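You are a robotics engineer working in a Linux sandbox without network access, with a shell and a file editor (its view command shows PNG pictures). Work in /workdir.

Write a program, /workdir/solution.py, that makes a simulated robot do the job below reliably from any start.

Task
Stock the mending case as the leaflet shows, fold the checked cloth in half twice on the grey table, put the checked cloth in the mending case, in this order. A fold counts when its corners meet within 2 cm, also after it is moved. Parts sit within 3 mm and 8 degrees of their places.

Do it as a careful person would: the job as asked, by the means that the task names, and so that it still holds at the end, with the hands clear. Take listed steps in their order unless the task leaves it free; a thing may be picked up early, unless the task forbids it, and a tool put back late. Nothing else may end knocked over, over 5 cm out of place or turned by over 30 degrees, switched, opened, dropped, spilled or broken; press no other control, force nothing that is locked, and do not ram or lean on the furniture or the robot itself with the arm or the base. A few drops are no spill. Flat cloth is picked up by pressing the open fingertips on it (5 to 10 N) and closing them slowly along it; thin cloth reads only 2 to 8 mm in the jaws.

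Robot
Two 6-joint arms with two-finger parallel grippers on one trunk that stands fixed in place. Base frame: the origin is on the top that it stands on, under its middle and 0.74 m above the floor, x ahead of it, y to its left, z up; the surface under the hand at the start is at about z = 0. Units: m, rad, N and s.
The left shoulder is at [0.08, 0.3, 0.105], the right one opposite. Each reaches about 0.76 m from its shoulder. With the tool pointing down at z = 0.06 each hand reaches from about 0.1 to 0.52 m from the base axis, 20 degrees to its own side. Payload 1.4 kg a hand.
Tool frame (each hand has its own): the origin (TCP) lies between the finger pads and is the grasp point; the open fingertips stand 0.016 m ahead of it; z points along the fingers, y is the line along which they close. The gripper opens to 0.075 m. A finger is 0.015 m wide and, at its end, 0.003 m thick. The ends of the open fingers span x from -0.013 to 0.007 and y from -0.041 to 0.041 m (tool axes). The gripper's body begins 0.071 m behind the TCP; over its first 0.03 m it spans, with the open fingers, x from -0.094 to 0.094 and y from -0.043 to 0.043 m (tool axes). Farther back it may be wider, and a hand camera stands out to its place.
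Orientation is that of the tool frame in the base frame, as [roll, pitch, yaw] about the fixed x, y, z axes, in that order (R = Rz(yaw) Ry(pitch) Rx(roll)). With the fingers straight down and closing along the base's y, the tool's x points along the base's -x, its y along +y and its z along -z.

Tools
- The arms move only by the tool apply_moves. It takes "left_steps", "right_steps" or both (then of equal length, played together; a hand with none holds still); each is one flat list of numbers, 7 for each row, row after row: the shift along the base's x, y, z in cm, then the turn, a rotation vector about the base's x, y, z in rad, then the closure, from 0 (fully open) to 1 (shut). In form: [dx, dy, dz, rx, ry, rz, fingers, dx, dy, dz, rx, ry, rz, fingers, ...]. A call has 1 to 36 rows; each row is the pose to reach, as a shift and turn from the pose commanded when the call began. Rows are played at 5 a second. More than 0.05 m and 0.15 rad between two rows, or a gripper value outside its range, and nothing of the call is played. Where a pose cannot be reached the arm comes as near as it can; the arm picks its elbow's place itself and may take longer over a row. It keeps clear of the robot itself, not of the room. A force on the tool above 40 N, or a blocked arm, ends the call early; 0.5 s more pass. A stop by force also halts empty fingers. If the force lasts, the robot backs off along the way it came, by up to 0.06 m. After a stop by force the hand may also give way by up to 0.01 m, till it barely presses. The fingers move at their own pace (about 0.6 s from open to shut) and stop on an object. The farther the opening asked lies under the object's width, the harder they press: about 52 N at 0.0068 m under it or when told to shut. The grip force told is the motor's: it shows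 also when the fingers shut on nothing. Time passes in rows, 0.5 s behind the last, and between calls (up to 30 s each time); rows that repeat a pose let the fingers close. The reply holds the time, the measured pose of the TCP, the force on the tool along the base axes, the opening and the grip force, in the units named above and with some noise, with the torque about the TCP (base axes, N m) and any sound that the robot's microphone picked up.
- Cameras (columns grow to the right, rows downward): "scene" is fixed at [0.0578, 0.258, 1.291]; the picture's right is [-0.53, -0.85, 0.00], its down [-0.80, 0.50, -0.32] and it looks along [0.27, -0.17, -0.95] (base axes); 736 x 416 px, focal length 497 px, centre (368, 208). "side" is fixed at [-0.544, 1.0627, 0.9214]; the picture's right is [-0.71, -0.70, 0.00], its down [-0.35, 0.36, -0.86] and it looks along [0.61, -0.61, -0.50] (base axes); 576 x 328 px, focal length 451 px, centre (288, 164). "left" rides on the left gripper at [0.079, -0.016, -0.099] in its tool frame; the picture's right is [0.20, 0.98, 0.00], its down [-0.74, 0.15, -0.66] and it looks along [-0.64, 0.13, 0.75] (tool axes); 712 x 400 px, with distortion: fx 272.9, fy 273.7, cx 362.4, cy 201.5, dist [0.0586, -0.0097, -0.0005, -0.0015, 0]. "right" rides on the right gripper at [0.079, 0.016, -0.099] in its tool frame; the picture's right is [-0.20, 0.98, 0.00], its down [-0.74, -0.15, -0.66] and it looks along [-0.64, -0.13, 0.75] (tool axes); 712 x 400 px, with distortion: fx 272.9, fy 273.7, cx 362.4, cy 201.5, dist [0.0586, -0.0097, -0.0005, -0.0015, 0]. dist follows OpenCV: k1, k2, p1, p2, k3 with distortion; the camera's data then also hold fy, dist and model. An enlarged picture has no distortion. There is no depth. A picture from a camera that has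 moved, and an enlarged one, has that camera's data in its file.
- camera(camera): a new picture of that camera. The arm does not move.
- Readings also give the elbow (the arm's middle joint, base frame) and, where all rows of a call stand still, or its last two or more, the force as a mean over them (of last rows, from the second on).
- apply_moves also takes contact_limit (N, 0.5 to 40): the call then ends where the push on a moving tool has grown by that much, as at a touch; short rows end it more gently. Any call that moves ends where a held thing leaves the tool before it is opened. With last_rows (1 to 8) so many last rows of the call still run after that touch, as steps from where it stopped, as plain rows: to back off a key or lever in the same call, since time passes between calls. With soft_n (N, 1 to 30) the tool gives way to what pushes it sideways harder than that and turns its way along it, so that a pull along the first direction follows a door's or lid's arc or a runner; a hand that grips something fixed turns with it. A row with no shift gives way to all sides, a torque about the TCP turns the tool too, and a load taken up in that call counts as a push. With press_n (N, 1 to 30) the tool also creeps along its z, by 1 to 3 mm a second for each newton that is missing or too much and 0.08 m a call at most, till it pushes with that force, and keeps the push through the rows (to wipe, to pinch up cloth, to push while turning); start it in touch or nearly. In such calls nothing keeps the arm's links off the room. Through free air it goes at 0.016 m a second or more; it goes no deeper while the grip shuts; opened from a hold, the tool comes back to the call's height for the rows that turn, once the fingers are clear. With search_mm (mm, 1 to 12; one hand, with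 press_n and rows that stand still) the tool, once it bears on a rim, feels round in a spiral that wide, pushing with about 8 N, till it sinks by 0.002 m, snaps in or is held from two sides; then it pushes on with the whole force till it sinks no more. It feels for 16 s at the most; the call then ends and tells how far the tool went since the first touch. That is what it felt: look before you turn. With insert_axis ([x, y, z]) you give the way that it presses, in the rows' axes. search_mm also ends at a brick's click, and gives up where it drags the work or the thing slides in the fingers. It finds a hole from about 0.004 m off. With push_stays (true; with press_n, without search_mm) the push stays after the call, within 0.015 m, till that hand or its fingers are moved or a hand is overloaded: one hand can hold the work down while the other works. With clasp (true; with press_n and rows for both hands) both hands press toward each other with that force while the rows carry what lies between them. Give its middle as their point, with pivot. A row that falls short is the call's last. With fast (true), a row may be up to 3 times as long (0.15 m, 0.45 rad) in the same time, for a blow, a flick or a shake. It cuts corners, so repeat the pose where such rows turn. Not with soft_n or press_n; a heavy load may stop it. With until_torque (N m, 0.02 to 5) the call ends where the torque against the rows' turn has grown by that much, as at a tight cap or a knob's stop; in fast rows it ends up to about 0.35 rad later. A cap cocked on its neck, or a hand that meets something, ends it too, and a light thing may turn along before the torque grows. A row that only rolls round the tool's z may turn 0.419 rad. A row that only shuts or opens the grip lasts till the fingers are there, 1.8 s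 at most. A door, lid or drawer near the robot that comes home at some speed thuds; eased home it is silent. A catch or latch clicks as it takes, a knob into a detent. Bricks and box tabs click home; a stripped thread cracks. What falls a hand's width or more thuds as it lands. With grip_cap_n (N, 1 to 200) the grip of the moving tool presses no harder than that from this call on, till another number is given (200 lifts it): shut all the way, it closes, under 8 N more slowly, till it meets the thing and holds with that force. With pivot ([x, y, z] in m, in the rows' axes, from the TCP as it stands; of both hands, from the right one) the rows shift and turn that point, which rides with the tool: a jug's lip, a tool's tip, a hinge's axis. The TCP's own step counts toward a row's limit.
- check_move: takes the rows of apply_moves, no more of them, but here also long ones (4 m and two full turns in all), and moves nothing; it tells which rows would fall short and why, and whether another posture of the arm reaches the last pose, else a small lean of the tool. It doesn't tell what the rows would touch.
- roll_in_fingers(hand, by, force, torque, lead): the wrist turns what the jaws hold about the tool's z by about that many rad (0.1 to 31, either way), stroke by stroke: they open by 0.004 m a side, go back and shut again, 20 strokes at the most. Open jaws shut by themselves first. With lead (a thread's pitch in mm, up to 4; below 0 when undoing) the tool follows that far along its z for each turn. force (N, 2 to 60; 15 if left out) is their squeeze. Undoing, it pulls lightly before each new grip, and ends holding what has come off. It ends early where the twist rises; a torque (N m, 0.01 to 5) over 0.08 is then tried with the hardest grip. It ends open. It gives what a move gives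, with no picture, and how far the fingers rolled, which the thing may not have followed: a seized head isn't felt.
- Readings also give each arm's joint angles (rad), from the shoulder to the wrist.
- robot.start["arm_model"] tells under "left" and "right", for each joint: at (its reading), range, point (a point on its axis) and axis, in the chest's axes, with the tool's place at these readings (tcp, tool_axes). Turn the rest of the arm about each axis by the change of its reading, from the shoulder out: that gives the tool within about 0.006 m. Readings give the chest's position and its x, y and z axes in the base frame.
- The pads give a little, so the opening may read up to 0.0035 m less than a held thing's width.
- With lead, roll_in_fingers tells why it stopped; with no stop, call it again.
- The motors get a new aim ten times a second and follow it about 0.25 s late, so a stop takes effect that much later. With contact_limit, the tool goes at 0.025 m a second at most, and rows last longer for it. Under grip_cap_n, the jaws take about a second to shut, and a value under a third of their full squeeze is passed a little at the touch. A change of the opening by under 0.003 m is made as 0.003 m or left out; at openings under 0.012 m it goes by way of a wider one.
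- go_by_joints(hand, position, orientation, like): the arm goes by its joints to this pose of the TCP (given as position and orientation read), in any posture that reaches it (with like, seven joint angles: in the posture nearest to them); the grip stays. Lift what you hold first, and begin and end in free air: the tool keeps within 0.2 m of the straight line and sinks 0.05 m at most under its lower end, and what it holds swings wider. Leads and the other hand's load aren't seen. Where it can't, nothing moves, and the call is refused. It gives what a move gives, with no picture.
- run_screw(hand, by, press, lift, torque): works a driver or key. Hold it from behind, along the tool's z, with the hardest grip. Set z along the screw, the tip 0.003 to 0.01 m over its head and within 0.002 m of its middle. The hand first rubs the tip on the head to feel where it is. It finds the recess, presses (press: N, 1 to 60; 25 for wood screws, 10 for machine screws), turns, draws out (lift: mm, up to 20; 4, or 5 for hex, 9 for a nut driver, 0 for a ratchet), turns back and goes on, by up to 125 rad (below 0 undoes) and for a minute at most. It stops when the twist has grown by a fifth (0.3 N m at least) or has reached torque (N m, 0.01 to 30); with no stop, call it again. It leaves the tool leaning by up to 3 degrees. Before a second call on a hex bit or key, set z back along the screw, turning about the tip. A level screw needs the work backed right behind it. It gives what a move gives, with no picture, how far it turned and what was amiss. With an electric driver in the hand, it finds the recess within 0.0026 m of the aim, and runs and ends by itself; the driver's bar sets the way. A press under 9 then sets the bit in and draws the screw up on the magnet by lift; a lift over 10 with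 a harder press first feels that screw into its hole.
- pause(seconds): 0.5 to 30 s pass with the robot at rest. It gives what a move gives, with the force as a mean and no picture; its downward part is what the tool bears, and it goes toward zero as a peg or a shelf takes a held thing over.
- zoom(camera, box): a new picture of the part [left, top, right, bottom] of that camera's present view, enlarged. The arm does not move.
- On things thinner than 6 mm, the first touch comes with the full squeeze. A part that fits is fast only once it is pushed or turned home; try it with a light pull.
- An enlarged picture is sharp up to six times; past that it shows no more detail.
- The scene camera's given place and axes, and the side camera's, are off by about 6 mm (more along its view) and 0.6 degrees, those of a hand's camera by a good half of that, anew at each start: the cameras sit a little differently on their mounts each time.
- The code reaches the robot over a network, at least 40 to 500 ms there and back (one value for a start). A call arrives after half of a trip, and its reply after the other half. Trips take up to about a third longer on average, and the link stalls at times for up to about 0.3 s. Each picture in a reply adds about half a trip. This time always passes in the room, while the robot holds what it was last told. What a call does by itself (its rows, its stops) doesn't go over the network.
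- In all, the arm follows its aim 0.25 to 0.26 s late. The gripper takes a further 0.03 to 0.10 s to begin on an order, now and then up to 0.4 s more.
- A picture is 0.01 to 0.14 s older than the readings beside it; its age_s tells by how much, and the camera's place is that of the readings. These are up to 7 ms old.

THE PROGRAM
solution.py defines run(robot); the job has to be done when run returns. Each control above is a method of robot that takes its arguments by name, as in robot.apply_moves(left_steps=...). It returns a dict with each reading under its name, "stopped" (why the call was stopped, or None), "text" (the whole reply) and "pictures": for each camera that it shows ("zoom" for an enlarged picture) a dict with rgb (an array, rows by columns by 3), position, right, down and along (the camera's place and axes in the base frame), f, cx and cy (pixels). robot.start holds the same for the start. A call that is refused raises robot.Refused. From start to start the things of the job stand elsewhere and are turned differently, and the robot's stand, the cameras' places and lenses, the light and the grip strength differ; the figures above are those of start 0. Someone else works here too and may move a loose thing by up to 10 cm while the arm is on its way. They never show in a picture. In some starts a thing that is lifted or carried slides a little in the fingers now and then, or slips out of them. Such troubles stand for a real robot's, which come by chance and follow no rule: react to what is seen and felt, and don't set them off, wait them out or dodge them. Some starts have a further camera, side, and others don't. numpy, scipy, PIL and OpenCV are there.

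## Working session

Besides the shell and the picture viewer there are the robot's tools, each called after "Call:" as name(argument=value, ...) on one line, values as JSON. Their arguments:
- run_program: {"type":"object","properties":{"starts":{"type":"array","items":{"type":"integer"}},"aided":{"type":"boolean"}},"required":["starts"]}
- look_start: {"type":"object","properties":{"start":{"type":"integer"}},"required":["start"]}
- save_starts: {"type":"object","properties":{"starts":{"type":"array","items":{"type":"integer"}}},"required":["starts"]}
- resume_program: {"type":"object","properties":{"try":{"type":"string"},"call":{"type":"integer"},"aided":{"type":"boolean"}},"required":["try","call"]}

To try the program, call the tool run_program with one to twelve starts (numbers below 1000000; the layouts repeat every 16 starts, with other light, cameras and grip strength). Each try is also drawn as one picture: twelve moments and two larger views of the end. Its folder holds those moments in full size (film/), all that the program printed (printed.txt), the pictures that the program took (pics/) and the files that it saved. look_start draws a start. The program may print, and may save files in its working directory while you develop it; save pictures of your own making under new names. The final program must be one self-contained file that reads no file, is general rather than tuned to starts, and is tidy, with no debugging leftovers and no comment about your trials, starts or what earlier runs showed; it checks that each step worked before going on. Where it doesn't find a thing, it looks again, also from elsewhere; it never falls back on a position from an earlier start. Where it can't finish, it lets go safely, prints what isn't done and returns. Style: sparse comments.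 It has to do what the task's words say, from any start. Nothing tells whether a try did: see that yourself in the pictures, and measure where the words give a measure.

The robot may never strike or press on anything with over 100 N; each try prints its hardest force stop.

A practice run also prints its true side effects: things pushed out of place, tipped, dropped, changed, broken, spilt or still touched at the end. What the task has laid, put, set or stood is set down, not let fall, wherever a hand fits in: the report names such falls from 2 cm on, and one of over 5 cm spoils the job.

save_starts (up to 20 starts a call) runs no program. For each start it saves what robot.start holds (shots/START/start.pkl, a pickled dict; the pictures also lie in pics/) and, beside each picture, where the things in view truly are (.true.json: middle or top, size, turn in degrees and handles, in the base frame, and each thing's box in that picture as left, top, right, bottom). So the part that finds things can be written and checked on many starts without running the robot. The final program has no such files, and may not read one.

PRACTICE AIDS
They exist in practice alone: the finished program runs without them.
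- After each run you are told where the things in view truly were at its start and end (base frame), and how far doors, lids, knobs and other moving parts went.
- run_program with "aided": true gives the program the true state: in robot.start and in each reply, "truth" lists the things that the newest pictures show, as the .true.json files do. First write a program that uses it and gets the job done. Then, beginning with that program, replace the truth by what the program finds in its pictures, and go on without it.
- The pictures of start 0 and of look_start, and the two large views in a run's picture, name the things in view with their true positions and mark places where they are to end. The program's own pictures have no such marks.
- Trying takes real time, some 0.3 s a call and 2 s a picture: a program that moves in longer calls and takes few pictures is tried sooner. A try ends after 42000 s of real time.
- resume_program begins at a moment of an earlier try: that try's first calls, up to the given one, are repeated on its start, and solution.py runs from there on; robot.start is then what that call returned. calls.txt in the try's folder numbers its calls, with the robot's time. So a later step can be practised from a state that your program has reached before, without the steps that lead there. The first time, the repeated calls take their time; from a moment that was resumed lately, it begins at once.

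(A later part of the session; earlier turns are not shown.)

```bash
cd /workdir && cat src/2_vision.py src/3_room.py src/4_parts.py
```

```text
# ---------------------------------------------------------------- pictures

TABLE_TINT = np.array([-.015, -.07])
# log(R/G) and log(B/G) in neutral light, their tolerances, and brightness against the table
COLOURS = {
    'wood': (.26, -.43, .13, .2, .3, 2.5),
    'pink disc': (.6, .16, .2, .16, .3, 2.5),
    'orange disc': (.58, -.7, .16, .28, .3, 2.5),
    'teal disc': (-.65, -.06, .35, .14, .2, 2),
    'brown disc': (.38, -.28, .12, .2, .15, .7),
    'grey disc': (-.02, -.02, .12, .12, .25, 1.3),
    'pink': (.58, .16, .36, .18, .15, 1.8),
    'orange': (.6, -.66, .24, .42, .15, 1.8),
    'teal': (-.62, -.02, .45, .15, .1, 1.5),
    'brown': (.24, -.19, .2, .19, .1, .75),
    'grey': (-.05, .01, .08, .09, .2, .85),
    'red': (1.25, -.15, .6, .28, .1, 2),
    'yellow': (.13, -1.25, .09, .75, .3, 2.5),
    'gold': (.26, -1.25, .1, .6, .15, 1.6),
    'green': (-.72, -.53, .4, .28, .1, 1.5),
    'white': (0, -.06, .13, .17, .9, 5),
    'clear': (0, -.05, .15, .15, .55, 5),
    'blue': (-.6, .5, .55, .32, .2, 2),
}


def blur(image, sigma):
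    return cv2.GaussianBlur(image, (0, 0), sigma)


def lookup(image, pixels):
    spots = pixels.reshape(-1, 2).astype(np.float32)
    padded = np.vstack([spots, np.zeros((1024 - len(spots) % 1024, 2), np.float32)])
    values = cv2.remap(image, padded.reshape(-1, 1024, 2), None, cv2.INTER_LINEAR,
                       borderMode=cv2.BORDER_REPLICATE)
    return values.reshape(len(padded), -1)[:len(spots)].reshape(pixels.shape[:-1] + image.shape[2:])


def tint(rgb):
    return np.log((rgb[..., ::2] + 3) / (rgb[..., 1:2] + 3))


def grey_of(rgb):
    """The colour of the unsaturated surroundings in a picture."""
    pixels = rgb[::4, ::4].reshape(-1, 3).astype(np.float32)
    dull = pixels[(norm(tint(pixels) - TABLE_TINT) < .27) & (pixels.mean(1) > .8 * pixels.mean())]
    return np.median(dull if len(dull) > 200 else pixels, 0)


class View:
    """A picture without distortion, and where it was taken from."""

    def __init__(self, rgb, focal, centre, frame, cast, screens=()):
        self.rgb, self.focal, self.centre = rgb.astype(np.float32), focal, np.array(centre)
        self.frame, self.cast, self.screens = frame, cast, screens
        self.size = np.array(rgb.shape[1::-1])
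        self.soft = blur(self.rgb, .8)
        self.level = grey_of(self.rgb).mean()
        self.maps = {}
        hidden = np.zeros(rgb.shape[:2], np.uint8)
        for corners in screens:
            hull = cv2.convexHull(self.project(corners, np.eye(4)).round().astype(np.int32))
            cv2.fillConvexPoly(hidden, hull, 1)
        self.free = 1 - cv2.dilate(hidden, np.ones((5, 5))).astype(np.float32)
        self.free[:3] = self.free[-3:] = self.free[:, :3] = self.free[:, -3:] = 0

    @property
    def eye(self):
        return place(self.frame)

    def project(self, points, frame=None):
        frame = self.frame if frame is None else frame
        local = (points - place(frame)) @ frame[:3, :3]
        return self.centre - .5 + self.focal * local[..., :2] / np.maximum(local[..., 2:], .005)

    def ground(self, pixels, height):
        slopes = (pixels + .5 - self.centre) / self.focal
        rays = slopes @ self.frame[:3, :2].T + self.frame[:3, 2]
        return self.eye + rays * (height - self.eye[2]) / np.minimum(rays[..., 2:], -1e-3)

    def shows(self, pixels):
        return lookup(self.free, pixels) > .5

    def scale(self, points):
        """Pixels per metre."""
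        return self.focal / np.maximum((points - self.eye) @ self.frame[:3, 2], .03)

    def reduced(self, factor):
        if factor > .8:
            return self
        rgb = cv2.resize(self.rgb, None, fx=factor, fy=factor, interpolation=cv2.INTER_AREA)
        return View(rgb, self.focal * factor, self.centre * factor, self.frame, self.cast, self.screens)

    def colour(self, name):
        if 'tint' not in self.maps:
            self.maps['tint'] = (tint(self.soft) - self.cast).astype(np.float32)
        if name not in self.maps:
            red, blue, red_room, blue_room, dark, bright = COLOURS[name]
            light = np.log(self.soft.mean(2) / self.level + .01)
            off = (((self.maps['tint'][..., 0] - red) / red_room) ** 2
                   + ((self.maps['tint'][..., 1] - blue) / blue_room) ** 2
                   + ((light - np.clip(light, np.log(dark), np.log(bright))) / .25) ** 2)
            self.maps[name] = (1 / (1 + off ** 3)).astype(np.float32)
        return self.maps[name]

    def grain(self):
        """Direction of the colour edges as a doubled angle, fading out where they are weak."""
        if 'grain' not in self.maps:
            light = np.log(self.soft + 15)
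            dx, dy = (cv2.Sobel(light, -1, *order) / 8 for order in ((1, 0), (0, 1)))
            sums = blur(np.dstack([(dx * dx - dy * dy).sum(2), 2 * (dx * dy).sum(2),
                                   (dx * dx + dy * dy).sum(2)]), .7)
            self.maps['grain'] = sums[..., :2] / (sums[..., 2:] + .03 ** 2)
        return self.maps['grain']

    def edges(self, points, tangents, reach, steps=None):
        """The edge nearest to each outline point: which were found, where, and their normals.

        steps holds the expected change of colour across each edge, zero where it is unknown.
        """
        pixels = self.project(points)
        along = unit(self.project(points + 1e-4 * tangents) - pixels)
        across = along[:, ::-1] * [-1, 1]
        reach = np.clip(reach * self.scale(points), 2, 24)[:, None]
        offsets = span(reach.max() + 2, .5)
        spots = pixels[:, None] + across[:, None] * offsets[:, None]
        colours = sum(lookup(self.soft, spots + along[:, None] * k) for k in (-1.5, 0, 1.5)) / 3
        slopes, offsets = colours[:, 2:] - colours[:, :-2], offsets[1:-1]
        power = norm(slopes)
        if steps is not None:
            power = np.where(norm(steps)[:, None] > 0, (slopes * unit(steps)[:, None]).sum(2), power)
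        before, peak, after = power[:, :-2], power[:, 1:-1], power[:, 2:]
        offsets = offsets[1:-1]
        merit = (np.minimum(peak, .12 * self.level) * (peak >= before) * (peak >= after)
                 * np.maximum(1 - .75 * (offsets / reach) ** 2, 0))
        best = np.arange(len(points)), merit.argmax(1)
        before, peak, after = before[best], peak[best], after[best]
        offset = offsets[best[1]] + .25 * (before - after) / np.minimum(before - 2 * peak + after, -1e-6)
        found = (merit[best] > .018 * self.level) & self.shows(pixels)
        return found, (pixels + across * offset[:, None])[found], across[found]


def ring(centre, radius, count):
    angles = np.arange(count) * 2 * PI / count
    out = np.c_[np.cos(angles), np.sin(angles), 0 * angles]
    return centre + radius * out, np.cross(Z, out)


def stretch(start, end, count):
    points = np.linspace(start, end, count + 2)[1:-1]
    return points, np.tile(unit(np.subtract(end, start)), (count, 1))


def border(corners, count):
    sides = [stretch(a, b, count) for a, b in zip(corners, np.roll(corners, -1, 0))]
    return np.vstack([side[0] for side in sides]), np.vstack([side[1] for side in sides])


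def rectangle(low_x, high_x, half_y, height):
    return np.array([[low_x, -half_y, height], [high_x, -half_y, height],
                     [high_x, half_y, height], [low_x, half_y, height]])


def planar(states):
    """Frames on the table from rows of x, y and yaw."""
    return pose(flat(states), rot(np.multiply.outer(states[..., 2], Z)))


def alignment(view, points, tangents):
    """How well the picture's edges run along an outline, point by point."""
    pixels = view.project(points)
    along = unit(view.project(points + 1e-4 * tangents) - pixels)
    grain = lookup(view.grain(), pixels)
    agreement = (grain[..., 0] * (along[..., 1] ** 2 - along[..., 0] ** 2)
                 - grain[..., 1] * 2 * along[..., 0] * along[..., 1])
    return agreement, view.shows(pixels)


# ---------------------------------------------------------------- the case

# The case's frame lies on the table under the middle peg, with x towards the tray.
BOARD, WALL_TOP, TRAY_FLOOR = .011, .026, .005
CASE_FRONT, CASE_BACK, CASE_SIDE, TRAY_FRONT, WALL = -.023, .297, .117, .063, .006
TRAY_MIDDLE = np.array([.18, 0, TRAY_FLOOR])
THREADS = ('pink', 'orange', 'teal', 'brown', 'grey')
DISC_RGB = np.array([[165, 82, 110], [180, 95, 48], [52, 118, 112], [84, 56, 46], [88, 90, 90]])
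WOOD_RGB = np.array([130, 93, 57])
# x, y, height of the mouth, height of the part's foot when home
SEATS = {name: (0, .09 - .045 * i, .034, BOARD) for i, name in enumerate(THREADS)}
SEATS.update({'pin pot': (.041, -.016, BOARD, .007), 'tape measure': (.041, -.084, BOARD, .007),
              'needle tube': (.042, .042, .023, .005), 'thimble': (.042, .09, .023, BOARD)})


def case_marks():
    """Edges on the case: points, tangents, colour steps, the side that hides them, importance."""
    marks = []

    def add(outline, step=0 * X, hidden_from=0 * X, main=False):
        marks.append(np.hstack([*outline, np.tile([*step, *hidden_from, main], (len(outline[0]), 1))]))

    for name, rgb in zip(THREADS, DISC_RGB):
        add(ring([0, SEATS[name][1], .0112], .01697, 48), WOOD_RGB - rgb, main=True)
        add(ring([0, SEATS[name][1], .034], .00185, 8))
    for name, radius, count in (('pin pot', .01435, 30), ('tape measure', .01835, 36),
                                ('needle tube', .0113, 20), ('needle tube', .0082, 20),
                                ('thimble', .0046, 12)):
        add(ring(SEATS[name][:3], radius, count))
    outward = np.array([-1., 0, 1])
    board, tray = rectangle(CASE_FRONT, .05, CASE_SIDE, BOARD), rectangle(TRAY_FRONT, CASE_BACK, CASE_SIDE, WALL_TOP)
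    add(stretch(board[3], board[0], 36), outward, -X, True)
    add(stretch(tray[1], tray[2], 24), outward, X, True)
    for corners, count in ((board, 12), (tray, 30)):
        add(stretch(corners[0], corners[1], count), outward, -Y, True)
        add(stretch(corners[2], corners[3], count), outward, Y, True)
    add(stretch(tray[3], tray[0], 30), -np.ones(3))
    add(stretch(tray[3] + WALL * X, tray[0] + WALL * X, 30), np.ones(3))
    return np.vstack(marks)


CASE_MARKS = case_marks()


def case_patches():
    patches = {name + ' disc': ring([0, SEATS[name][1], BOARD], .012, 6)[0] for name in THREADS}
    patches['wood'] = np.vstack([border(rectangle(-.019, .28, .112, BOARD), 7)[0],
                                 grid([.021, .06], np.linspace(-.1, .1, 5), [BOARD])])
    return patches


def find_case(view):
    """The case's rough frame in a picture, or None."""
    def likeness(states):
        frames = planar(states)

        def share(name, points):
            pixels = view.project(apply(frames, points))
            return np.where(view.shows(pixels), lookup(view.colour(name), pixels), .25).mean(1)
        shares = {name: share(name, points) for name, points in case_patches().items()}
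        wood = shares.pop('wood') - share('wood', border(rectangle(-.04, .33, .15, BOARD), 5)[0])
        shares['grey disc'] *= .4
        return (2 * wood + sum(shares.values())) / 6.4

    spots = grid(np.arange(-.1, .75, .008), np.arange(-.85, .85, .008), [BOARD])
    pixels = view.project(spots)
    states = []
    for name in ('teal', 'pink'):
        strength = lookup(view.colour(name + ' disc'), pixels) * view.shows(pixels)
        for spot, yaw in product(spots[np.argsort(-strength)[:40]], span(PI, .07)):
            states.append(flat(spot - rot(yaw * Z) @ Y * SEATS[name][1]) + yaw * Z)
    best = states[likeness(np.array(states)).argmax()]
    states = best + grid(span(.012, .002), span(.012, .002), span(.08, .02))
    merit = likeness(states)
    dev('case likeness', merit.max())  #D
    return planar(states[merit.argmax()]) if merit.max() > .45 else None


def fit_case(view, case, doubt=.004, blockers=()):
    """The camera's frame in the case's frame, fitted to the case's edges; None if they don't fit."""
    local = inverse(case) @ view.frame
    given, guess = view.frame, local.copy()
    marks = CASE_MARKS[((place(local) - CASE_MARKS[:, :3]) * CASE_MARKS[:, 9:12]).sum(1) <= 0]
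    for part in blockers:
        marks = marks[~part.hides(apply(case, marks[:, :3]), view.eye)]
    reaches = [r for r in (.012, .008, .005, .003) if r <= 2 * doubt] + [.002, .0012, .0008]
    for reach in reaches:
        used = marks[marks[:, 12] > 0] if reach > .002 else marks
        view.frame = local
        shown = view.shows(view.project(used[:, :3])).sum()
        found, pixels, across = view.edges(used[:, :3], used[:, 3:6], reach, used[:, 6:9])
        noise = max(.4, reach * np.median(view.scale(used[:, :3])) / 4)
        view.frame = given
        if found.sum() < 60:
            return None

        def misses(change):
            frame = nudged(local, change)
            miss = ((view.project(used[found, :3], frame) - pixels) * across).sum(1)
            return np.r_[miss / noise, (place(frame) - place(guess)) / .008]
        fit = least_squares(misses, np.zeros(6), loss='cauchy', x_scale=.003, max_nfev=15)
        local = nudged(local, fit.x)
    good = (abs(fit.fun[:-3]) * noise < .8).sum()
    dev('case fit', good, shown, level=2)  #D
    return local if good > max(70, .68 * shown) else None


# --------------------------------------------------------------- obstacles

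def box_distance(points, low, high):
    beyond = np.maximum(np.subtract(low, points), points - high)
    return norm(np.maximum(beyond, 0)) + np.minimum(beyond.max(-1), 0)


def rod_distance(points, foot, axis, radius, length):
    along = (points - foot) @ axis
    aside = np.sqrt(np.maximum(((points - foot) ** 2).sum(-1) - along ** 2, 0)) - radius
    beyond = np.maximum(-along, along - length)
    return (np.hypot(np.maximum(aside, 0), np.maximum(beyond, 0))
            + np.minimum(np.maximum(aside, beyond), 0))


def body_distance(points):
    """Distance to the robot's fixed parts."""
    near = [rod_distance(points, np.array([-.015, 0, 0]), Z, .05, .1),
            rod_distance(points, np.array([-.015, 0, .05]), unit(Z - .15 * X), .04, .9)]
    near += [box_distance(points - flat(place(root)), [-.036, -.1, 0], [.036, .1, .075]) for root in ROOTS.values()]
    return np.min(near, 0)


def self_clearance(side, joints, balls):
    """Room between a hand and the robot's body, its own shoulder and its upper arm."""
    frames = links(ROOTS[side], joints)
    shoulder = ROOTS[side] @ pose(0 * Z, rot(np.outer(joints[:, 0], Z)))
    points = [apply(frame, balls[:, :3]) for frame in
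              (frames[3], inverse(shoulder) @ frames[3], inverse(frames[0]) @ frames[3])]
    near = [body_distance(points[0]),
            box_distance(points[1], [-.04, -.03, -.03], [.06, .03, .027]),
            box_distance(points[2], [-.044, -.026, -.03], [.044, .026, .264])]
    return (np.min(near, 0) - balls[:, 3]).min(-1)


def case_distance(points):
    """Distance to the case, for points in its frame."""
    mirrored = np.stack([points[..., 0], abs(points[..., 1]), points[..., 2]], -1)
    boxes = [([CASE_FRONT, -1, 0], [TRAY_FRONT, CASE_SIDE, BOARD]),
             ([TRAY_FRONT, -1, 0], [CASE_BACK, CASE_SIDE, TRAY_FLOOR]),
             ([TRAY_FRONT, -1, 0], [TRAY_FRONT + WALL, CASE_SIDE, WALL_TOP]),
             ([CASE_BACK - WALL, -1, 0], [CASE_BACK, CASE_SIDE, WALL_TOP]),
             ([TRAY_FRONT, CASE_SIDE - WALL, 0], [CASE_BACK, CASE_SIDE, WALL_TOP])]
    radii = {'needle tube': .0115, 'thimble': .007, **dict.fromkeys(THREADS, .003)}
    return np.min([box_distance(mirrored, *box) for box in boxes]
                  + [rod_distance(points, flat(np.array(SEATS[name][:3])), Z, radius, SEATS[name][2])
                     for name, radius in radii.items()], 0)


TABLE_HALF = np.array([.39, .595, 0])
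LEAFLET = np.array([[0, .21, 0], [0, -.21, 0], [.098, -.21, .285], [.098, .21, .285]])


def best_fitting(merit, *stages):
    """Grid search for x, y and yaw, each stage round the best of the one before."""
    best = np.zeros(3)
    for axes in stages:
        states = best + grid(*axes)
        merits = np.concatenate([merit(planar(some)) for some in np.array_split(states, 20)])
        best = states[merits.argmax()]
    return planar(best), merits.max()


def find_table(view):
    points, tangents = border(rectangle(-TABLE_HALF[0], TABLE_HALF[0], TABLE_HALF[1], 0), 50)

    def merit(frames):
        agreement, shown = alignment(view, apply(frames, points), tangents)
        return (agreement * shown).mean(1)
    return best_fitting(merit, (np.arange(.15, .4, .005), span(.26, .005), [0]),
                        (span(.006, .002), span(.006, .002), span(.015, .005)))


def find_leaflet(view):
    points, tangents = border(LEAFLET, 14)
    inward = unit(np.cross(np.cross(tangents, LEAFLET.mean(0) - points), tangents))
    light = np.log(view.soft.mean(2) + 10)
    drawings = grid([.3], np.linspace(-.17, .17, 9), np.linspace(.04, .2, 5))
    drawings[:, 0] = drawings[:, 2] * LEAFLET[2, 0] / LEAFLET[2, 2]

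    def merit(frames):
        inner, outer = (view.project(apply(frames, points + k * inward)) for k in (.004, -.008))
        step = np.clip((lookup(light, inner) - lookup(light, outer)) / .2, -1, 1)
        drawn = lookup(view.colour('wood') * view.free, view.project(apply(frames, drawings))).mean(1)
        return (step * view.shows(outer)).mean(1) + np.minimum(drawn, .25)
    return best_fitting(merit, (np.arange(.4, .7, .007), span(.6, .012), span(.3, .04)),
                        (span(.008, .002), span(.012, .002), span(.04, .01)))


class Room:
    """What stands where, as far as it has been seen."""

    def __init__(self):
        self.table = self.leaflet = self.case = None
        self.parts = []

    def on_table(self, points, margin=0.):
        return (abs(apply(inverse(self.table), points)) < TABLE_HALF - margin)[..., :2].all(-1)

    def far_distance(self, points):
        """Distance to the leaflet and to the walls that may stand behind and beside the table."""
        local = apply(inverse(self.table), points)
        walls = np.minimum(TABLE_HALF[0] - local[..., 0], TABLE_HALF[1] + .035 - abs(local[..., 1]))
        if self.leaflet is None:
            return walls
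        local = apply(inverse(self.leaflet), points)
        slope = unit(LEAFLET[2] - LEAFLET[1])
        local[..., 0] = local[..., 0] * slope[2] - local[..., 2] * slope[0]
        return np.minimum(walls, box_distance(local, [0, -.21, -1], [.15, .21, .29]))

    def distance(self, points, without=None):
        near = self.far_distance(points)
        low = points[..., 2] < .12
        things = [part.distance(points[low]) for part in self.parts if part is not without]
        if self.case is not None:
            things.append(case_distance(apply(inverse(self.case), points[low])))
        near[low] = np.min([near[low]] + things, 0)
        return near

    def in_sight(self, part, eyes):
        """From which places nothing stands before the part."""
        rays = part.middle + unit(eyes - part.middle)[:, None] * np.arange(.02, .16, .01)[:, None]
        return np.minimum(self.distance(rays, part), body_distance(rays)).min(1) > .008

    def free_spots(self, step):
        spots = apply(self.table, grid(span(TABLE_HALF[0], step), span(TABLE_HALF[1], step), [0]))
        near = [self.far_distance(spots), body_distance(spots), case_distance(apply(inverse(self.case), spots))]
        return spots[np.min(near, 0) > .002]


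# --------------------------------------------------------------- the parts

NEAR, FAR, FLANK = range(3)
ALWAYS, TOP_SEEN, TOP_HIDDEN, FOOT_SEEN = range(4)


class Shape:
    """A round part: its outline and coloured patches as a camera sees them (sizes given in mm)."""

    def __init__(self, radius, height, width, reach, arcs, flanks, patches):
        self.radius, self.height, self.width, self.reach = np.array([radius, height, width, reach]) / 1e3
        rows = [(r, z, share, kind, when, 0, step) for r, z, kind, when, step in arcs
                for share in np.linspace(-.88, .88, 4 + int(r))]
        rows += [(r, z, side, FLANK, ALWAYS, (r1 - r0) / (z1 - z0), 0) for r0, z0, r1, z1 in flanks
                 for r, z in np.linspace([r0, z0], [r1, z1], 3 + int((z1 - z0) / 3)) for side in (1, -1)]
        self.edge = np.array(rows) / [1e3, 1e3, 1, 1, 1, 1, 1]
        self.args = arcs, flanks, patches  #D
        self.colours = [colour for colour, *_ in patches]
        self.patch = np.array([(r / 1e3, z / 1e3, share, kind, when, 0, i)
                               for i, (_, r, heights, kind, when) in enumerate(patches)
                               for z in heights for share in (-.55, 0, .55)])

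    def lay_out(self, rows, foot, axis, eye):
        """Points, tangents and visibility of rows for each guess of foot and axis."""
        foot, axis = foot[:, None], axis[:, None]
        r, z, share, kind, when, slope = rows.T[:6]
        above = ((eye - foot) * axis).sum(-1)
        aside = eye - foot - above[..., None] * axis
        limit = np.arccos(np.minimum(r / norm(aside), 1))
        angle = np.where(kind == FAR, PI + share * (PI - limit), share * limit)[..., None]
        facing = unit(aside)
        sideways = np.cross(axis, facing)
        cosine, sine = np.cos(angle), np.sin(angle)
        out = cosine * facing + sine * sideways
        tangents = np.where((kind == FLANK)[:, None], axis + slope[:, None] * out,
                            cosine * sideways - sine * facing)
        top = above > self.height + .1 * norm(aside)
        shown = ((when == ALWAYS) | (when == TOP_SEEN) & top | (when == TOP_HIDDEN) & ~top
                 | (when == FOOT_SEEN) & (above < 0))
        return foot + r[:, None] * out + z[:, None] * axis, tangents, shown


def spool(thread):
    return Shape(12.6, 34, 24.5, 14,
                 [(12.3, 34, FAR, TOP_SEEN, 0), (12.4, 34, NEAR, TOP_HIDDEN, 0),
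                  (3.3, 33.9, NEAR, TOP_SEEN, 1), (3.3, 33.9, FAR, TOP_SEEN, 1),
                  (12.6, 31.5, NEAR, ALWAYS, -1), (11.5, 2.3, NEAR, ALWAYS, 1),
                  (12.65, 1.1, NEAR, ALWAYS, 0), (12.4, 0, FAR, FOOT_SEEN, 0)],
                 [(11.7, 6, 11.7, 26)],
                 [(thread, 11.7, (7, 14, 21), NEAR, ALWAYS), ('white', 8.5, (34,), FAR, TOP_SEEN)])


SHAPES = {thread: spool(thread) for thread in THREADS}
SHAPES['pin pot'] = Shape(
    14.6, 26, 29, 12,
    [(14.45, 26, FAR, TOP_SEEN, 0), (14.3, 26, NEAR, TOP_HIDDEN, 0), (14.6, 18.2, NEAR, ALWAYS, 0),
     (13.85, .8, NEAR, ALWAYS, 0), (13.85, .5, FAR, FOOT_SEEN, 0)],
    [(14.05, 3, 14.05, 14), (14.55, 20, 14.55, 24)],
    [('red', 14.5, (22,), NEAR, ALWAYS), ('red', 10, (26,), FAR, TOP_SEEN),
     ('clear', 14, (5, 11), NEAR, ALWAYS)])
SHAPES['tape measure'] = Shape(
    18, 16, 36, 7.5,
    [(17.9, 15.6, FAR, TOP_SEEN, 0), (17.9, 15.6, NEAR, TOP_HIDDEN, 0), (17.9, .4, NEAR, ALWAYS, 0),
     (17.9, .4, FAR, FOOT_SEEN, 0)],
    [(18, 2, 18, 14)],
    [('yellow', 18, (4, 11), NEAR, ALWAYS), ('yellow', 13, (16,), FAR, TOP_SEEN)])
SHAPES['thimble'] = Shape(
    9.1, 22, 17, 12,
    [(9.1, .2, NEAR, ALWAYS, 0), (9.1, .2, FAR, FOOT_SEEN, 0), (4.7, 22, FAR, TOP_SEEN, 0),
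     (4.7, 22, NEAR, ALWAYS, 0)],
    [(8.5, 4, 8.3, 15)],
    [('gold', 8.3, (4, 10, 16), NEAR, ALWAYS), ('gold', 3, (22,), FAR, TOP_SEEN)])
SHAPES['needle tube'] = Shape(
    8.1, 61.5, 16, 30,
    [(6.7, 61.7, FAR, TOP_SEEN, 0), (6.7, 61.7, NEAR, TOP_HIDDEN, 0), (7.95, 42.3, NEAR, ALWAYS, -1),
     (7.45, 0, NEAR, ALWAYS, 0), (7.45, 0, FAR, FOOT_SEEN, 0)],
    [(7.9, 3, 7.9, 40), (8.05, 45, 8.05, 58)],
    [('green', 7.9, (6, 17, 28, 38), NEAR, ALWAYS), ('clear', 8, (49, 56), NEAR, ALWAYS)])


class Part:
    """A part with the middle of its foot and its axis."""

    def __init__(self, name, foot, axis=Z, merit=1.):
        self.name, self.shape, self.foot, self.axis, self.merit = name, SHAPES[name], foot, axis, merit
        self.known = False
    def __repr__(self): return f'{self.name}{np.round(self.foot * 1000, 1)}{np.round(self.axis, 2)}{self.merit:.2f}'  #D

    @property
    def middle(self):
        return self.foot + self.axis * self.shape.height / 2

    def moved(self, frame):
        return Part(self.name, apply(frame, self.foot), frame[:3, :3] @ self.axis, self.merit)

    def distance(self, points):
        return rod_distance(points, self.foot, self.axis, self.shape.radius, self.shape.height)

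    def balls(self):
        """Small balls round the part's side."""
        side = unit(np.cross(self.axis, X if abs(self.axis[0]) < .7 else Y))
        rim = ring(0 * Z, self.shape.radius - .002, 8)[0][:, :2] @ [side, np.cross(self.axis, side)]
        return np.array([[*self.foot + self.axis * height + out, .002] for out in rim
                         for height in np.linspace(.002, self.shape.height - .002, 3)])

    def hides(self, points, eye):
        rays = points[:, None] + unit(eye - points)[:, None] * np.arange(0, .13, .003)[:, None]
        return self.distance(rays).min(1) < .002

    def outline(self, eye):
        points, tangents, shown = self.shape.lay_out(self.shape.edge, self.foot[None], self.axis[None], eye)
        return points[0], tangents[0], shown[0]


def colour_merit(view, shape, feet, axes):
    points, _, shown = shape.lay_out(shape.patch, feet, axes, view.eye)
    pixels = view.project(points)
    merit = 1.
    for i, colour in enumerate(shape.colours):
        group = shape.patch[:, 6] == i
        share = (lookup(view.colour(colour) * view.free, pixels[:, group])).mean(1)
        merit = merit * np.where(shown[:, group].any(1), .3 + .7 * share if i else share, .85)
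    return merit


def part_merit(view, shape, feet, axes):
    points, tangents, shown = shape.lay_out(shape.edge[::2], feet, axes, view.eye)
    agreement, in_view = alignment(view, points, tangents)
    outline = (agreement * (shown & in_view)).sum(1) / shown.sum(1)
    return outline * np.sqrt(colour_merit(view, shape, feet, axes))


def best_guess(view, name, feet, axes):
    axes = np.broadcast_to(axes, feet.shape)
    merit = part_merit(view, SHAPES[name], feet, axes)
    best = merit.argmax()
    return Part(name, feet[best], axes[best], merit[best])


def find_standing(view, name, spots, tries=12):
    """Upright parts of this kind near any of the spots on the table."""
    shape = SHAPES[name]
    spots = spots[view.shows(view.project(spots + shape.height / 2 * Z))]
    if not len(spots):
        return []
    merit = colour_merit(view, shape, spots, np.broadcast_to(Z, spots.shape))
    if name in THREADS:
        light = np.log(view.soft.mean(2) + 10)
        tops = spots + shape.height * Z
        rim = lookup(light, view.project(tops[:, None] + ring(0 * Z, .008, 6)[0]))
        merit *= np.clip(.15 + 4 * (rim.min(1) - lookup(light, view.project(tops))), .05, 1)
    found = []
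    while len(found) < tries and merit.max() > .03:
        spot = spots[merit.argmax()]
        merit[norm(spots - spot) < .012] = 0
        found.append(best_guess(view, name, spot + grid(span(.005, .001), span(.005, .001), [0]), Z))
    return [part for part in found if part.merit > .2]


def fit_part(view, part, depth_doubt, tilt_doubt, reach=.002):
    """The part fitted to its edges, with the share of them that fit as its merit."""
    ray = unit(part.middle - view.eye)

    def changed(change):
        axis = unit(part.axis + np.cross(change[3:], part.axis))
        return Part(part.name, part.middle + change[:3] - axis * part.shape.height / 2, axis)

    change = np.zeros(6)
    for reach in (reach, .0015, .0008, .0005):
        points, tangents, shown = changed(change).outline(view.eye)
        steps = np.outer(part.shape.edge[:, 6], np.ones(3))
        found, pixels, across = view.edges(points[shown], tangents[shown], reach, steps[shown])
        noise = max(.5, reach * view.scale(part.middle) / 4)
        used = np.flatnonzero(shown)[found]

        def misses(change):
            miss = ((view.project(changed(change).outline(view.eye)[0][used]) - pixels) * across).sum(1)
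            return np.r_[np.sign(miss) * np.sqrt(np.log1p((miss / noise) ** 2)),
                         change[:3] / .02, change[:3] @ ray / depth_doubt, change[3:] / tilt_doubt]
        fit = least_squares(misses, change, x_scale=[.001] * 3 + [.03] * 3, max_nfev=15)
        change = fit.x
    fitted = changed(change)
    fitted.merit = (abs(fit.fun[:-7]) < 1.2).sum() / max(view.shows(view.project(points[shown])).sum(), .6 * shown.sum())
    return fitted


def distinct(parts):
    """The best of the guesses that share a place."""
    kept = []
    for part in sorted(parts, key=lambda part: -part.merit):
        if all(norm(part.middle - other.middle) > .017 for other in kept):
            kept.append(part)
    return kept
```

```bash
cd /workdir && cat devlib.py sv.py lg dims.py build.py; ls runs
```

```text
import glob,pickle,json,sys,time
from mont import mont
def dev(*a,level=1,**k):
    if level<=VERB: print(*[np.round(x,4) if isinstance(x,(np.ndarray,float,np.floating)) else x for x in a])
VERB=1
for f in sorted(glob.glob('/workdir/src/[0-9]*.py')): exec(compile(open(f).read(),f,'exec'))
np.set_printoptions(precision=4,suppress=True,linewidth=200)
def picframe(p): return pose(p['position'],Rotation.from_matrix(np.array([p['right'],p['down'],p['along']]).T).as_matrix())
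def shot(i,name='scene'):
    p=pickle.load(open(f'/workdir/shots/{i}/start.pkl','rb'))['pictures'][name]; rgb=p['rgb']
    if 'dist' in p:
        K=np.array([[p['f'],0,p['cx']-.5],[0,p['fy'],p['cy']-.5],[0,0,1]]); K2=K.copy(); K2[1,1]=p['f']; rgb=cv2.undistort(rgb,K,p['dist'],None,K2)
    return View(rgb,p['f'],(p['cx'],p['cy']),picframe(p),tint(grey_of(rgb))-TABLE_TINT)
def truth(i):
    T={}
    for j in range(i%16,36,16):
      for f in glob.glob(f'/workdir/shots/{j}/pics/*.true.json'):
        for t in json.load(open(f))['things']: T[(t['name'],tuple(t.get('centre',t.get('top'))))]=t
    return list(T.values())
def bgr(v): return np.ascontiguousarray(v.rgb[...,::-1].astype(np.uint8))
def dots(im,uv,col=(0,255,0),r=0):
    for u,v in uv.reshape(-1,2):
        if 0<=u<im.shape[1]-1 and 0<=v<im.shape[0]-1: cv2.circle(im,(int(round(u)),int(round(v))),r,col,-1)
    return im
def truecase(i):
    tr=[t for t in truth(i) if t['name']=='mending case' and 'top' in t][0]['top']; return pose([tr[0]-.18,tr[1],0])
def trueparts(i):
    T=[t for t in json.load(open(f'/workdir/v/parts.json'))[str(i%16)].items()]
    return {k:np.array(v+[0.]) for k,v in T}
def fingers_in_camera(gap,mount=CAMERA):
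    return [apply(inverse(mount),[[x,s*(gap/2+t),z] for x,z in FINGER for t in (0,finger_thickness(z))]) for s in (1,-1)]
def picview(f,cast=None,gap=.075):
    p=json.load(open(f[:-4]+'.json')); rgb=cv2.imread(f)[...,::-1]
    if 'dist' in p:
        K=np.array([[p['f'],0,p['cx']-.5],[0,p['fy'],p['cy']-.5],[0,0,1]]); K2=K.copy(); K2[1,1]=p['f']; rgb=cv2.undistort(rgb,K,np.array(p['dist']),None,K2)
    return View(rgb,p['f'],(p['cx'],p['cy']),picframe(p),tint(grey_of(rgb))-TABLE_TINT if cast is None else cast,fingers_in_camera(gap) if gap is not None else ())

def runviews(run):
    """views of a run: list of dicts with .view loaded lazily"""
    d=glob.glob(f'/workdir/runs/{run}')[0]; out=[]
    with open(d+'/views.pkl','rb') as f:
        while True:
            try: out.append(pickle.load(f))
            except EOFError: break
    fs=sorted(glob.glob(d+'/pics/*_zoom.png'),key=lambda f:int(f.split('/')[-1].split('_')[0]))
    if len(fs)!=len(out): print('pictures',len(fs),'views',len(out))
    for m,f in zip(out[::-1],fs[::-1]): m['file']=f
    return out
def load(m): return View(cv2.imread(m['file'])[...,::-1],m['focal'],m['centre'],m['frame'],m['cast'],m['screens'])
"""sv.py RUN cols width callnumbers... : montage of views by call number"""
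from devlib import *
V=runviews(sys.argv[1]); ims=[]
for a in sys.argv[4:]:
    lo,hi=(list(map(int,a.split('-')))*2)[:2]
    for m in V:
        if lo<=m['n']<=hi:
            im=cv2.imread(m['file']); cv2.putText(im,f"{m['n']} {m['who'][-1]}",(3,18),0,.6,(0,255,255),2); ims.append(im)
mont(ims,'v/a.png',int(sys.argv[2]),int(sys.argv[3]))
#!/bin/bash
# lg RUN [pattern] : level-1 log lines
grep -v "^[0-9]* [0-9]*s     " /workdir/runs/$1/log.txt | tr -s ' ' | sed 's/\[ /[/g' | grep -E "${2:-.}" | cut -c1-${W:-200}
from devlib import *
from scipy.sparse import lil_matrix
def fitdims(kind,items,sigma=.6,rounds=3):
    """items: (view, part, position sigma(3), tilt sigma)"""
    names=THREADS if kind=='spool' else [kind]; sh=SHAPES[names[0]]; arcs,flanks,patches=sh.args
    nd=2*len(arcs)+2*len(flanks)
    def shape(d):
        A=[(r+d[2*i],z+d[2*i+1],*rest) for i,(r,z,*rest) in enumerate(arcs)]; e=d[2*len(arcs):]
        Fl=[(r0+e[2*i],z0,r1+e[2*i+1],z1) for i,(r0,z0,r1,z1) in enumerate(flanks)]
        E=sh.edge.copy(); k=0
        for (r,z,*_),(r2,z2,*_) in zip(arcs,A): n=4+int(r); E[k:k+n,0]=r2/1e3; E[k:k+n,1]=z2/1e3; k+=n
        for r0,z0,r1,z1 in Fl: n=3+int((z1-z0)/3); E[k:k+2*n,0]=np.repeat(np.linspace(r0,r1,n),2)/1e3; k+=2*n
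        return E,A,Fl
    group=np.concatenate([[i]*(4+int(a[0])) for i,a in enumerate(arcs)]+[[len(arcs)+i]*2*(3+int((f[3]-f[1])/3)) for i,f in enumerate(flanks)])
    u=np.zeros(nd+6*len(items))
    def lay(E,j,u):
        v,p,*_=items[j]; c=u[nd+6*j:nd+6*j+6]*np.r_[items[j][2],[items[j][3]]*3]
        a,b,c=sh.lay_out(E,(p.foot+c[:3])[None],unit(p.axis+np.cross(c[3:],p.axis))[None],v.eye); return a[0],b[0],c[0]
    for reach in (.0012,.0007,.0005)[:rounds]:
        E=shape(u)[0]; obs=[]
        for j,(v,p,*_) in enumerate(items):
            pts,tan,shown=lay(E,j,u); found,px,ac=v.edges(pts[shown],tan[shown],reach,np.outer(E[shown,6],np.ones(3))); obs.append((np.flatnonzero(shown)[found],px,ac,v.scale(p.middle)*.00012))
        def f(u):
            E=shape(u)[0]
            m=np.concatenate([((items[j][0].project(lay(E,j,u)[0][i])-px)*ac).sum(1)/s for j,(i,px,ac,s) in enumerate(obs)])
            return np.r_[np.sign(m)*np.sqrt(np.log1p(m**2))*.4,u[:nd]/sigma,u[nd:]]
        n=sum(len(o[0]) for o in obs); J=lil_matrix((n+len(u),len(u))); J[:n,:nd]=1; k=0
        for j,o in enumerate(obs): J[k:k+len(o[0]),nd+6*j:nd+6*j+6]=1; k+=len(o[0])
        for j in range(len(u)): J[n+j,j]=1
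        r=least_squares(f,u,jac_sparsity=J,max_nfev=25); u=r.x
    E,A,Fl=shape(u); g=group[np.concatenate([o[0] for o in obs])]; m=np.sqrt(np.expm1((r.fun[:n]/.4)**2))*.12
    print(kind,len(items))
    for i,a in enumerate(A+Fl): print('   ',np.round(a,2).tolist(),(g==i).sum(),np.median(m[g==i]).round(3) if (g==i).any() else '')
    return u[nd:].reshape(-1,6)
"""build.py final | build.py [main.py [state.pkl]]"""
import glob,sys,re,base64,zlib
src=''.join(open(f).read() for f in sorted(glob.glob('/workdir/src/[0-9]*.py')))
if sys.argv[1:]==['final']:
    src=''.join(l for l in src.splitlines(True) if not l.rstrip().endswith('#D'))
else:
    src+=open('/workdir/src/dev_hooks.py').read()
    for f in sys.argv[1:]:
        if f.endswith('.pkl'): src+=f"\nimport base64,zlib\nSTATE=zlib.decompress(base64.b64decode({base64.b64encode(zlib.compress(open(f,'rb').read()))!r}))\n"
        else: src+='\n'+open(f).read()
compile(src,'solution.py','exec')
open('/workdir/solution.py','w').write(src); print(src.count('\n'),'lines')
002_start1
004_start1
005_start4
006_start2
006_start8
006_start9
007_start4
008_start4
009_start0
010_start1
010_start12
010_start14
010_start2
010_start5
010_start6
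010_start9
011_start0
012_start1
012_start9
013_start0
013_start1
013_start10
013_start5
```

View /workdir/start0/pics/000_scene.png

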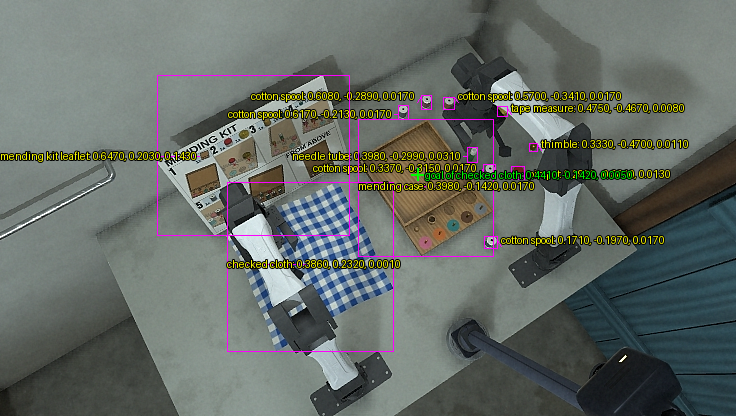

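```bash
cd /workdir && ./lg 013_start10 | grep -v check | sed -n '/STATE need/,$p' | head -50; grep -n "STATE" runs/013_start10/log.txt
```

```text
197 264s STATE need
479 271s TROUBLE needle tube the right arm cannot get there
481 314s move r 4 [90.2 -428.4 126.8] F [0.8, 0.4, -1.3] gap 0.0597 0.1 right hand out of reach, approached as far as the arm can: row 1 (row 1: joint 4 at its end (1 is at the shoulder); short by 0.0
641 314s TROUBLE needle tube the right arm cannot get there
643 342s move r 4 [89.6 -428.7 127.1] F [1.1, 0.7, -2.0] gap 0.0597 0.1 right hand out of reach, approached as far as the arm can: row 1 (row 1: joint 4 at its end (1 is at the shoulder); short by 0.0
843 342s TROUBLE needle tube the right arm cannot get there
845 374s move r 4 [89.7 -429.5 127.8] F [1.1, 1.7, -0.7] gap 0.0597 0.1 right hand out of reach, approached as far as the arm can: row 1 (row 1: joint 4 at its end (1 is at the shoulder); short by 0.0
845 374s STATE teal
916 374s TROUBLE teal the right arm cannot get there
918 391s move r 4 [89.1 -430.4 128.1] F [0.1, 2.9, -0.4] gap 0.0597 0.1 right hand out of reach, approached as far as the arm can: row 1 (row 1: joint 4 at its end (1 is at the shoulder); short by 0.0
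998 391s TROUBLE teal the right arm cannot get there
1000 409s move r 4 [89. -430.4 128.2] F [1.2, 2.2, -1.7] gap 0.0597 0.0 right hand out of reach, approached as far as the arm can: row 1 (row 1: joint 4 at its end (1 is at the shoulder); short by 0.0
1073 409s TROUBLE teal the right arm cannot get there
1074 424s CRASH Traceback (most recent call last):
 File "solution.py", line 1428, in stock
 part = self.find(name)
 File "solution.py", line 1259, in find
 self.inspect(max(doubtful, key=likelihood))
 ~~~~~~~~~~~~^^^^^^^^^^^^^^^^^^^^^^^^^^^^^^^
 File "solution.py", line 1237, in inspect
 arm.go_to_any(tools[np.argsort(arm.effort(tools) + 40 * steepness - 6 * self.room.in_sight(part, eyes))])
 ~~~~~~~~~~~~~^^^^^^^^^^^^^^^^^^^^^^^^^^^^^^^^^^^^^^^^^^^^^^^^^^^^^^^^^^^^^^^^^^^^^^^^^^^^^^^^^^^^^^^^^^^^
 File "solution.py", line 1029, in go_to_any
 raise Trouble(f'the {self.side} arm cannot get there')
<run_path>.Trouble: the right arm cannot get there
During handling of the above exception, another exception occurred:
Traceback (most recent call last):
 File "solution.py", line 1487, in run
 save_state(st,rig,name[:4].strip()); st.stock(name)
 ~~~~~~~~^^^^^^
 File "solution.py", line 1438, in stock
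 self.arm.glide(backed(self.arm.goal, .04))
 ~~~~~~~~~~~~~~^^^^^^^^^^^^^^^^^^^^^^^^^^^^
 File "solution.py", line 989, in glide
 return self.follow(line(self.goal, end, step) + [end], **options)
 ~~~~~~~~~~~^^^^^^^^^^^^^^^^^^^^^^^^^^^^^^^^^^^^^^^^^^^^^^^
 File "solution.py", line 986, in follow
 return self.rig.play({self: (tools, openings)}, **options)
 ~~~~~~~~~~~~~^^^^^^^^^^^^^^^^^^^^^^^^^^^^^^^^^^^^^^
 File "solution.py", line 1098, in play
 raise Trouble(f'the {arm.side} arm is too short')
<run_path>.Trouble: the right arm is too short
54:40 54s  STATE pin
125:81 106s  STATE tape
277:162 220s  STATE thim
335:197 264s  STATE need
986:845 374s  STATE teal
```

```bash
cd /workdir && ./lg 013_start0 | grep -v check | sed -n '/STATE tape/,$p' | head -50
```

```text
77 128s STATE tape
80 133s inspected tape measure[477.7 -465.3 0. ][0. 0. 1.]0.89 [tape measure[477.7 -470.3 0. ][0. 0. 1.]0.94]
80 133s grasp 9.5 [-0.3697 0.8811 -0.6027 -0.37 -0.0322 -0.2829] lean 0.1 0.028
84 141s sighted tape measure[477.7 -470.3 0. ][0. 0. 1.]0.94 tape measure[478.7 -468.3 -2. ][0. 0. 1.]0.94 tape measure[478.6 -468.2 -1.8][0. 0. 1.]0.71
87 147s sighted tape measure[478.6 -468.2 -1.8][0. 0. 1.]0.94 tape measure[479.6 -467.2 -1.8][0. 0. 1.]0.94 tape measure[479.2 -466.6 -1.3][0. 0. 1.]0.70
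87 147s grasp miss [0.3642 -3.1292 -0.3268]
89 152s sighted tape measure[479.2 -466.6 -1.3][0. 0. 1.]0.94 tape measure[479.2 -466.6 -0.3][0. 0. 1.]0.94 tape measure[479.4 -466.4 -1.1][0. 0. 1.]0.71
89 152s grasp miss [1.9 1. 3.7]
91 156s sighted tape measure[479.4 -466.4 -1.1][0. 0. 1.]0.94 tape measure[478.4 -467.4 -1.1][0. 0. 1.]0.94 tape measure[479.4 -467.3 -1.4][-0. -0. 1.]0.77
91 156s grasp miss [0.9162 0.7694 -1.6944]
94 161s held tape measure[0. 0.6 25.8][-0.09 0. -1. ]0.78
95 164s standing -0.2 0.0052
98 168s held tape measure[0.1 0.2 25.7][-0.09 0. -1. ]0.83
99 168s in case tape measure[41.4 -85.6 30.3][0. -0.01 1. ]0.83 off [0.4 -1.6 19.3] drift [0.4119 -0.3452 0.0184]
101 173s not as held tape measure[0.1 0.3 25.8][-0.09 0. -1. ]0.61
101 173s held tape measure[-2.6 1.4 24.7][0.43 -0.01 -0.9 ]0.82
102 173s in case tape measure[42.5 -84.1 14.7][-0.51 -0.06 0.86]0.82 off [1.5 -0.1 3.7] drift [0.3889 -0.4339 -0.0176]
106 182s in case tape measure[42.4 -83.1 10.4][-0.52 -0.06 0.85]0.81 off [1.4083 0.9484 -0.569 ] drift [0.5765 -0.859 0.0701]
106 182s on rim [1.1957 0.9573 -0.3 ]
110 190s in case tape measure[41.8 -83.3 10.4][-0.52 -0.06 0.85]0.79 off [0.7956 0.6543 -0.5508] drift [0.6344 -1.0386 -0.1118]
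110 190s on rim [0.5965 0.6626 -0.3 ]
114 198s in case tape measure[41.1 -83.9 10.3][-0.51 -0.06 0.86]0.77 off [0.1018 0.1075 -0.712 ] drift [0.7142 -1.0539 0.0064]
114 198s on rim [-0.2213 0.1208 -0.3 ]
118 206s in case tape measure[41.5 -83.7 10.2][-0.52 -0.06 0.85]0.77 off [0.4986 0.2505 -0.7924] drift [0.7556 -1.0736 -0.1284]
118 206s on rim [0.1094 0.2663 -0.3 ]
122 215s in case tape measure[41.9 -84. 10.2][-0.52 -0.06 0.85]0.79 off [0.9484 -0.0158 -0.797 ] drift [0.7021 -1.1211 -0.1668]
122 215s on rim [0.555 -0.0009 -0.3 ]
126 223s in case tape measure[41. -84.2 10.2][-0.52 -0.06 0.85]0.77 off [-0.0093 -0.1758 -0.7943] drift [0.3872 -0.5561 -0.0919]
126 223s on rim [-0.4018 -0.1605 -0.3 ]
130 231s in case tape measure[41.8 -84.1 10.1][-0.51 -0.06 0.86]0.77 off [0.7918 -0.1008 -0.9268] drift [0.8429 -1.2935 0.1047]
130 231s on rim [0.2996 -0.0818 -0.3 ]
134 239s in case tape measure[41.1 -83.7 10.1][-0.52 -0.06 0.85]0.74 off [0.078 0.3139 -0.9249] drift [0.5837 -0.9715 0.2742]
134 239s on rim [-0.4161 0.3327 -0.3 ]
138 248s in case tape measure[41.4 -84.3 10.2][-0.52 -0.06 0.85]0.74 off [0.4028 -0.299 -0.8332] drift [0.6079 -1.0389 -0.0513]
138 248s on rim [-0.0238 -0.2831 -0.3 ]
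142 256s in case tape measure[42.7 -84.2 10.1][-0.52 -0.06 0.85]0.81 off [1.7015 -0.1541 -0.8905] drift [0.572 -1.1465 0.007 ]
142 256s on rim [1.2311 -0.1354 -0.3 ]
146 264s in case tape measure[40.8 -84. 10.1][-0.52 -0.06 0.85]0.77 off [-0.2049 -0.015 -0.9281] drift [0.5597 -0.6724 0.0607]
146 264s on rim [-0.7039 0.0061 -0.3 ]
150 272s in case tape measure[41.8 -84.2 10.1][-0.52 -0.07 0.85]0.74 off [0.8308 -0.2133 -0.9119] drift [0.805 -1.1549 -0.0922]
150 272s on rim [0.3407 -0.1962 -0.3 ]
154 280s in case tape measure[41.8 -84. 10. ][-0.52 -0.06 0.85]0.74 off [0.8248 0.0179 -1.0054] drift [0.5458 -1.1752 -0.139 ]
154 280s on rim [0.2647 0.0416 -0.3 ]
158 289s in case tape measure[40.3 -84. 10. ][-0.52 -0.06 0.85]0.74 off [-0.7132 -0.0417 -1.0097] drift [0.64 -1.5138 -0.0901]
158 289s on rim [-1.2774 -0.019 -0.3 ]
158 289s TROUBLE tape measure it does not go in
158 289s CRASH Traceback (most recent call last):
 File "solution.py", line 1487, in run
 save_state(st,rig,name[:4].strip()); st.stock(name)
 ~~~~~~~~^^^^^^
```

```bash
cd /workdir && python3 sv.py 013_start0 3 1800 91 94 98 99 101 102 105 106 157
```

```text
(no output)
```

View /workdir/v/a.png

```text
read_image /workdir/v/a.png failed: ret.returncode=1, ret.stderr=b'convert: the picture is 5400x3051 pixels; each side may be at most 4096\n'
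```

```bash
cd /workdir && sed -n 335,345p runs/013_start10/log.txt | cut -c1-400; cat mont.py
```

```text
197 264s  STATE need
199 271s     move r 29  [  89.1 -431.4  125.2] F [-0.5, -2.2, 0.5] gap 0.0267 0.0
200 271s     view 84 right search
201 271s  check right hand would fall short: row 22 (row 22: joint 6 at its end (1 is at the shoulder); short by 0.024 m and 3.281 rad; another posture of the arm reaches the last pose)
202 271s  check right hand would fall short: row 23, 24, 25, 26, 27, 28, 29, 30 (row 23: joint 6 at its end (1 is at the shoulder); short by 0.024 m and 3.246 rad; another posture of the arm reaches the last pose)
203 271s  check right hand would fall short: row 23, 24, 25, 26, 27, 28, 29, 30 (row 23: joint 6 at its end (1 is at the shoulder); short by 0.024 m and 3.246 rad; another posture of the arm reaches the last pose)
204 271s  check right hand would fall short: row 23, 24, 25, 26, 27, 28, 29, 30 (row 23: joint 6 at its end (1 is at the shoulder); short by 0.024 m and 3.246 rad; another posture of the arm reaches the last pose)
205 271s  check right hand would fall short: row 23, 24, 25, 26, 27, 28, 29, 30 (row 23: joint 6 at its end (1 is at the shoulder); short by 0.024 m and 3.246 rad; another posture of the arm reaches the last pose)
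206 271s  check right hand would fall short: row 23, 24, 25, 26, 27, 28, 29, 30 (row 23: joint 6 at its end (1 is at the shoulder); short by 0.024 m and 3.246 rad; another posture of the arm reaches the last pose)
207 271s  check right hand would fall short: row 22 (row 22: joint 6 at its end (1 is at the shoulder); short by 0.024 m and 3.264 rad; another posture of the arm reaches the last pose)
208 271s  check right hand would fall short: row 22, 23, 24, 25, 26, 27, 28, 29, 30 (row 22: joint 4 at its end (1 is at the shoulder); short by 0.025 m and 3.56 rad; another posture of the arm reaches the last pose)
import sys,cv2,numpy as np,os
def mont(fs,out,cols=2,w=736,label=True):
    ims=[]
    for f in fs:
        im=cv2.imread(f) if isinstance(f,str) else f
        h=int(w*416/736)
        s=min(w/im.shape[1],h/im.shape[0])
        im=cv2.resize(im,None,fx=s,fy=s,interpolation=cv2.INTER_AREA if s<1 else cv2.INTER_LINEAR)[:h,:w]
        c=np.zeros((h,w,3),np.uint8); c[:im.shape[0],:im.shape[1]]=im
        if label and isinstance(f,str): cv2.putText(c,os.path.basename(f)[:-4],(3,12),0,.45,(0,255,255),1)
        ims.append(c)
    while len(ims)%cols: ims.append(ims[0]*0)
    cv2.imwrite(out,np.vstack([np.hstack(ims[i:i+cols]) for i in range(0,len(ims),cols)]))
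if __name__=='__main__':
    mont(sys.argv[4:],sys.argv[1],int(sys.argv[2]),int(sys.argv[3]))
```

```bash
cd /workdir && python3 sv.py 013_start0 3 600 91 94 98 99 101 102 105 106 157
```

```text
(no output)
```

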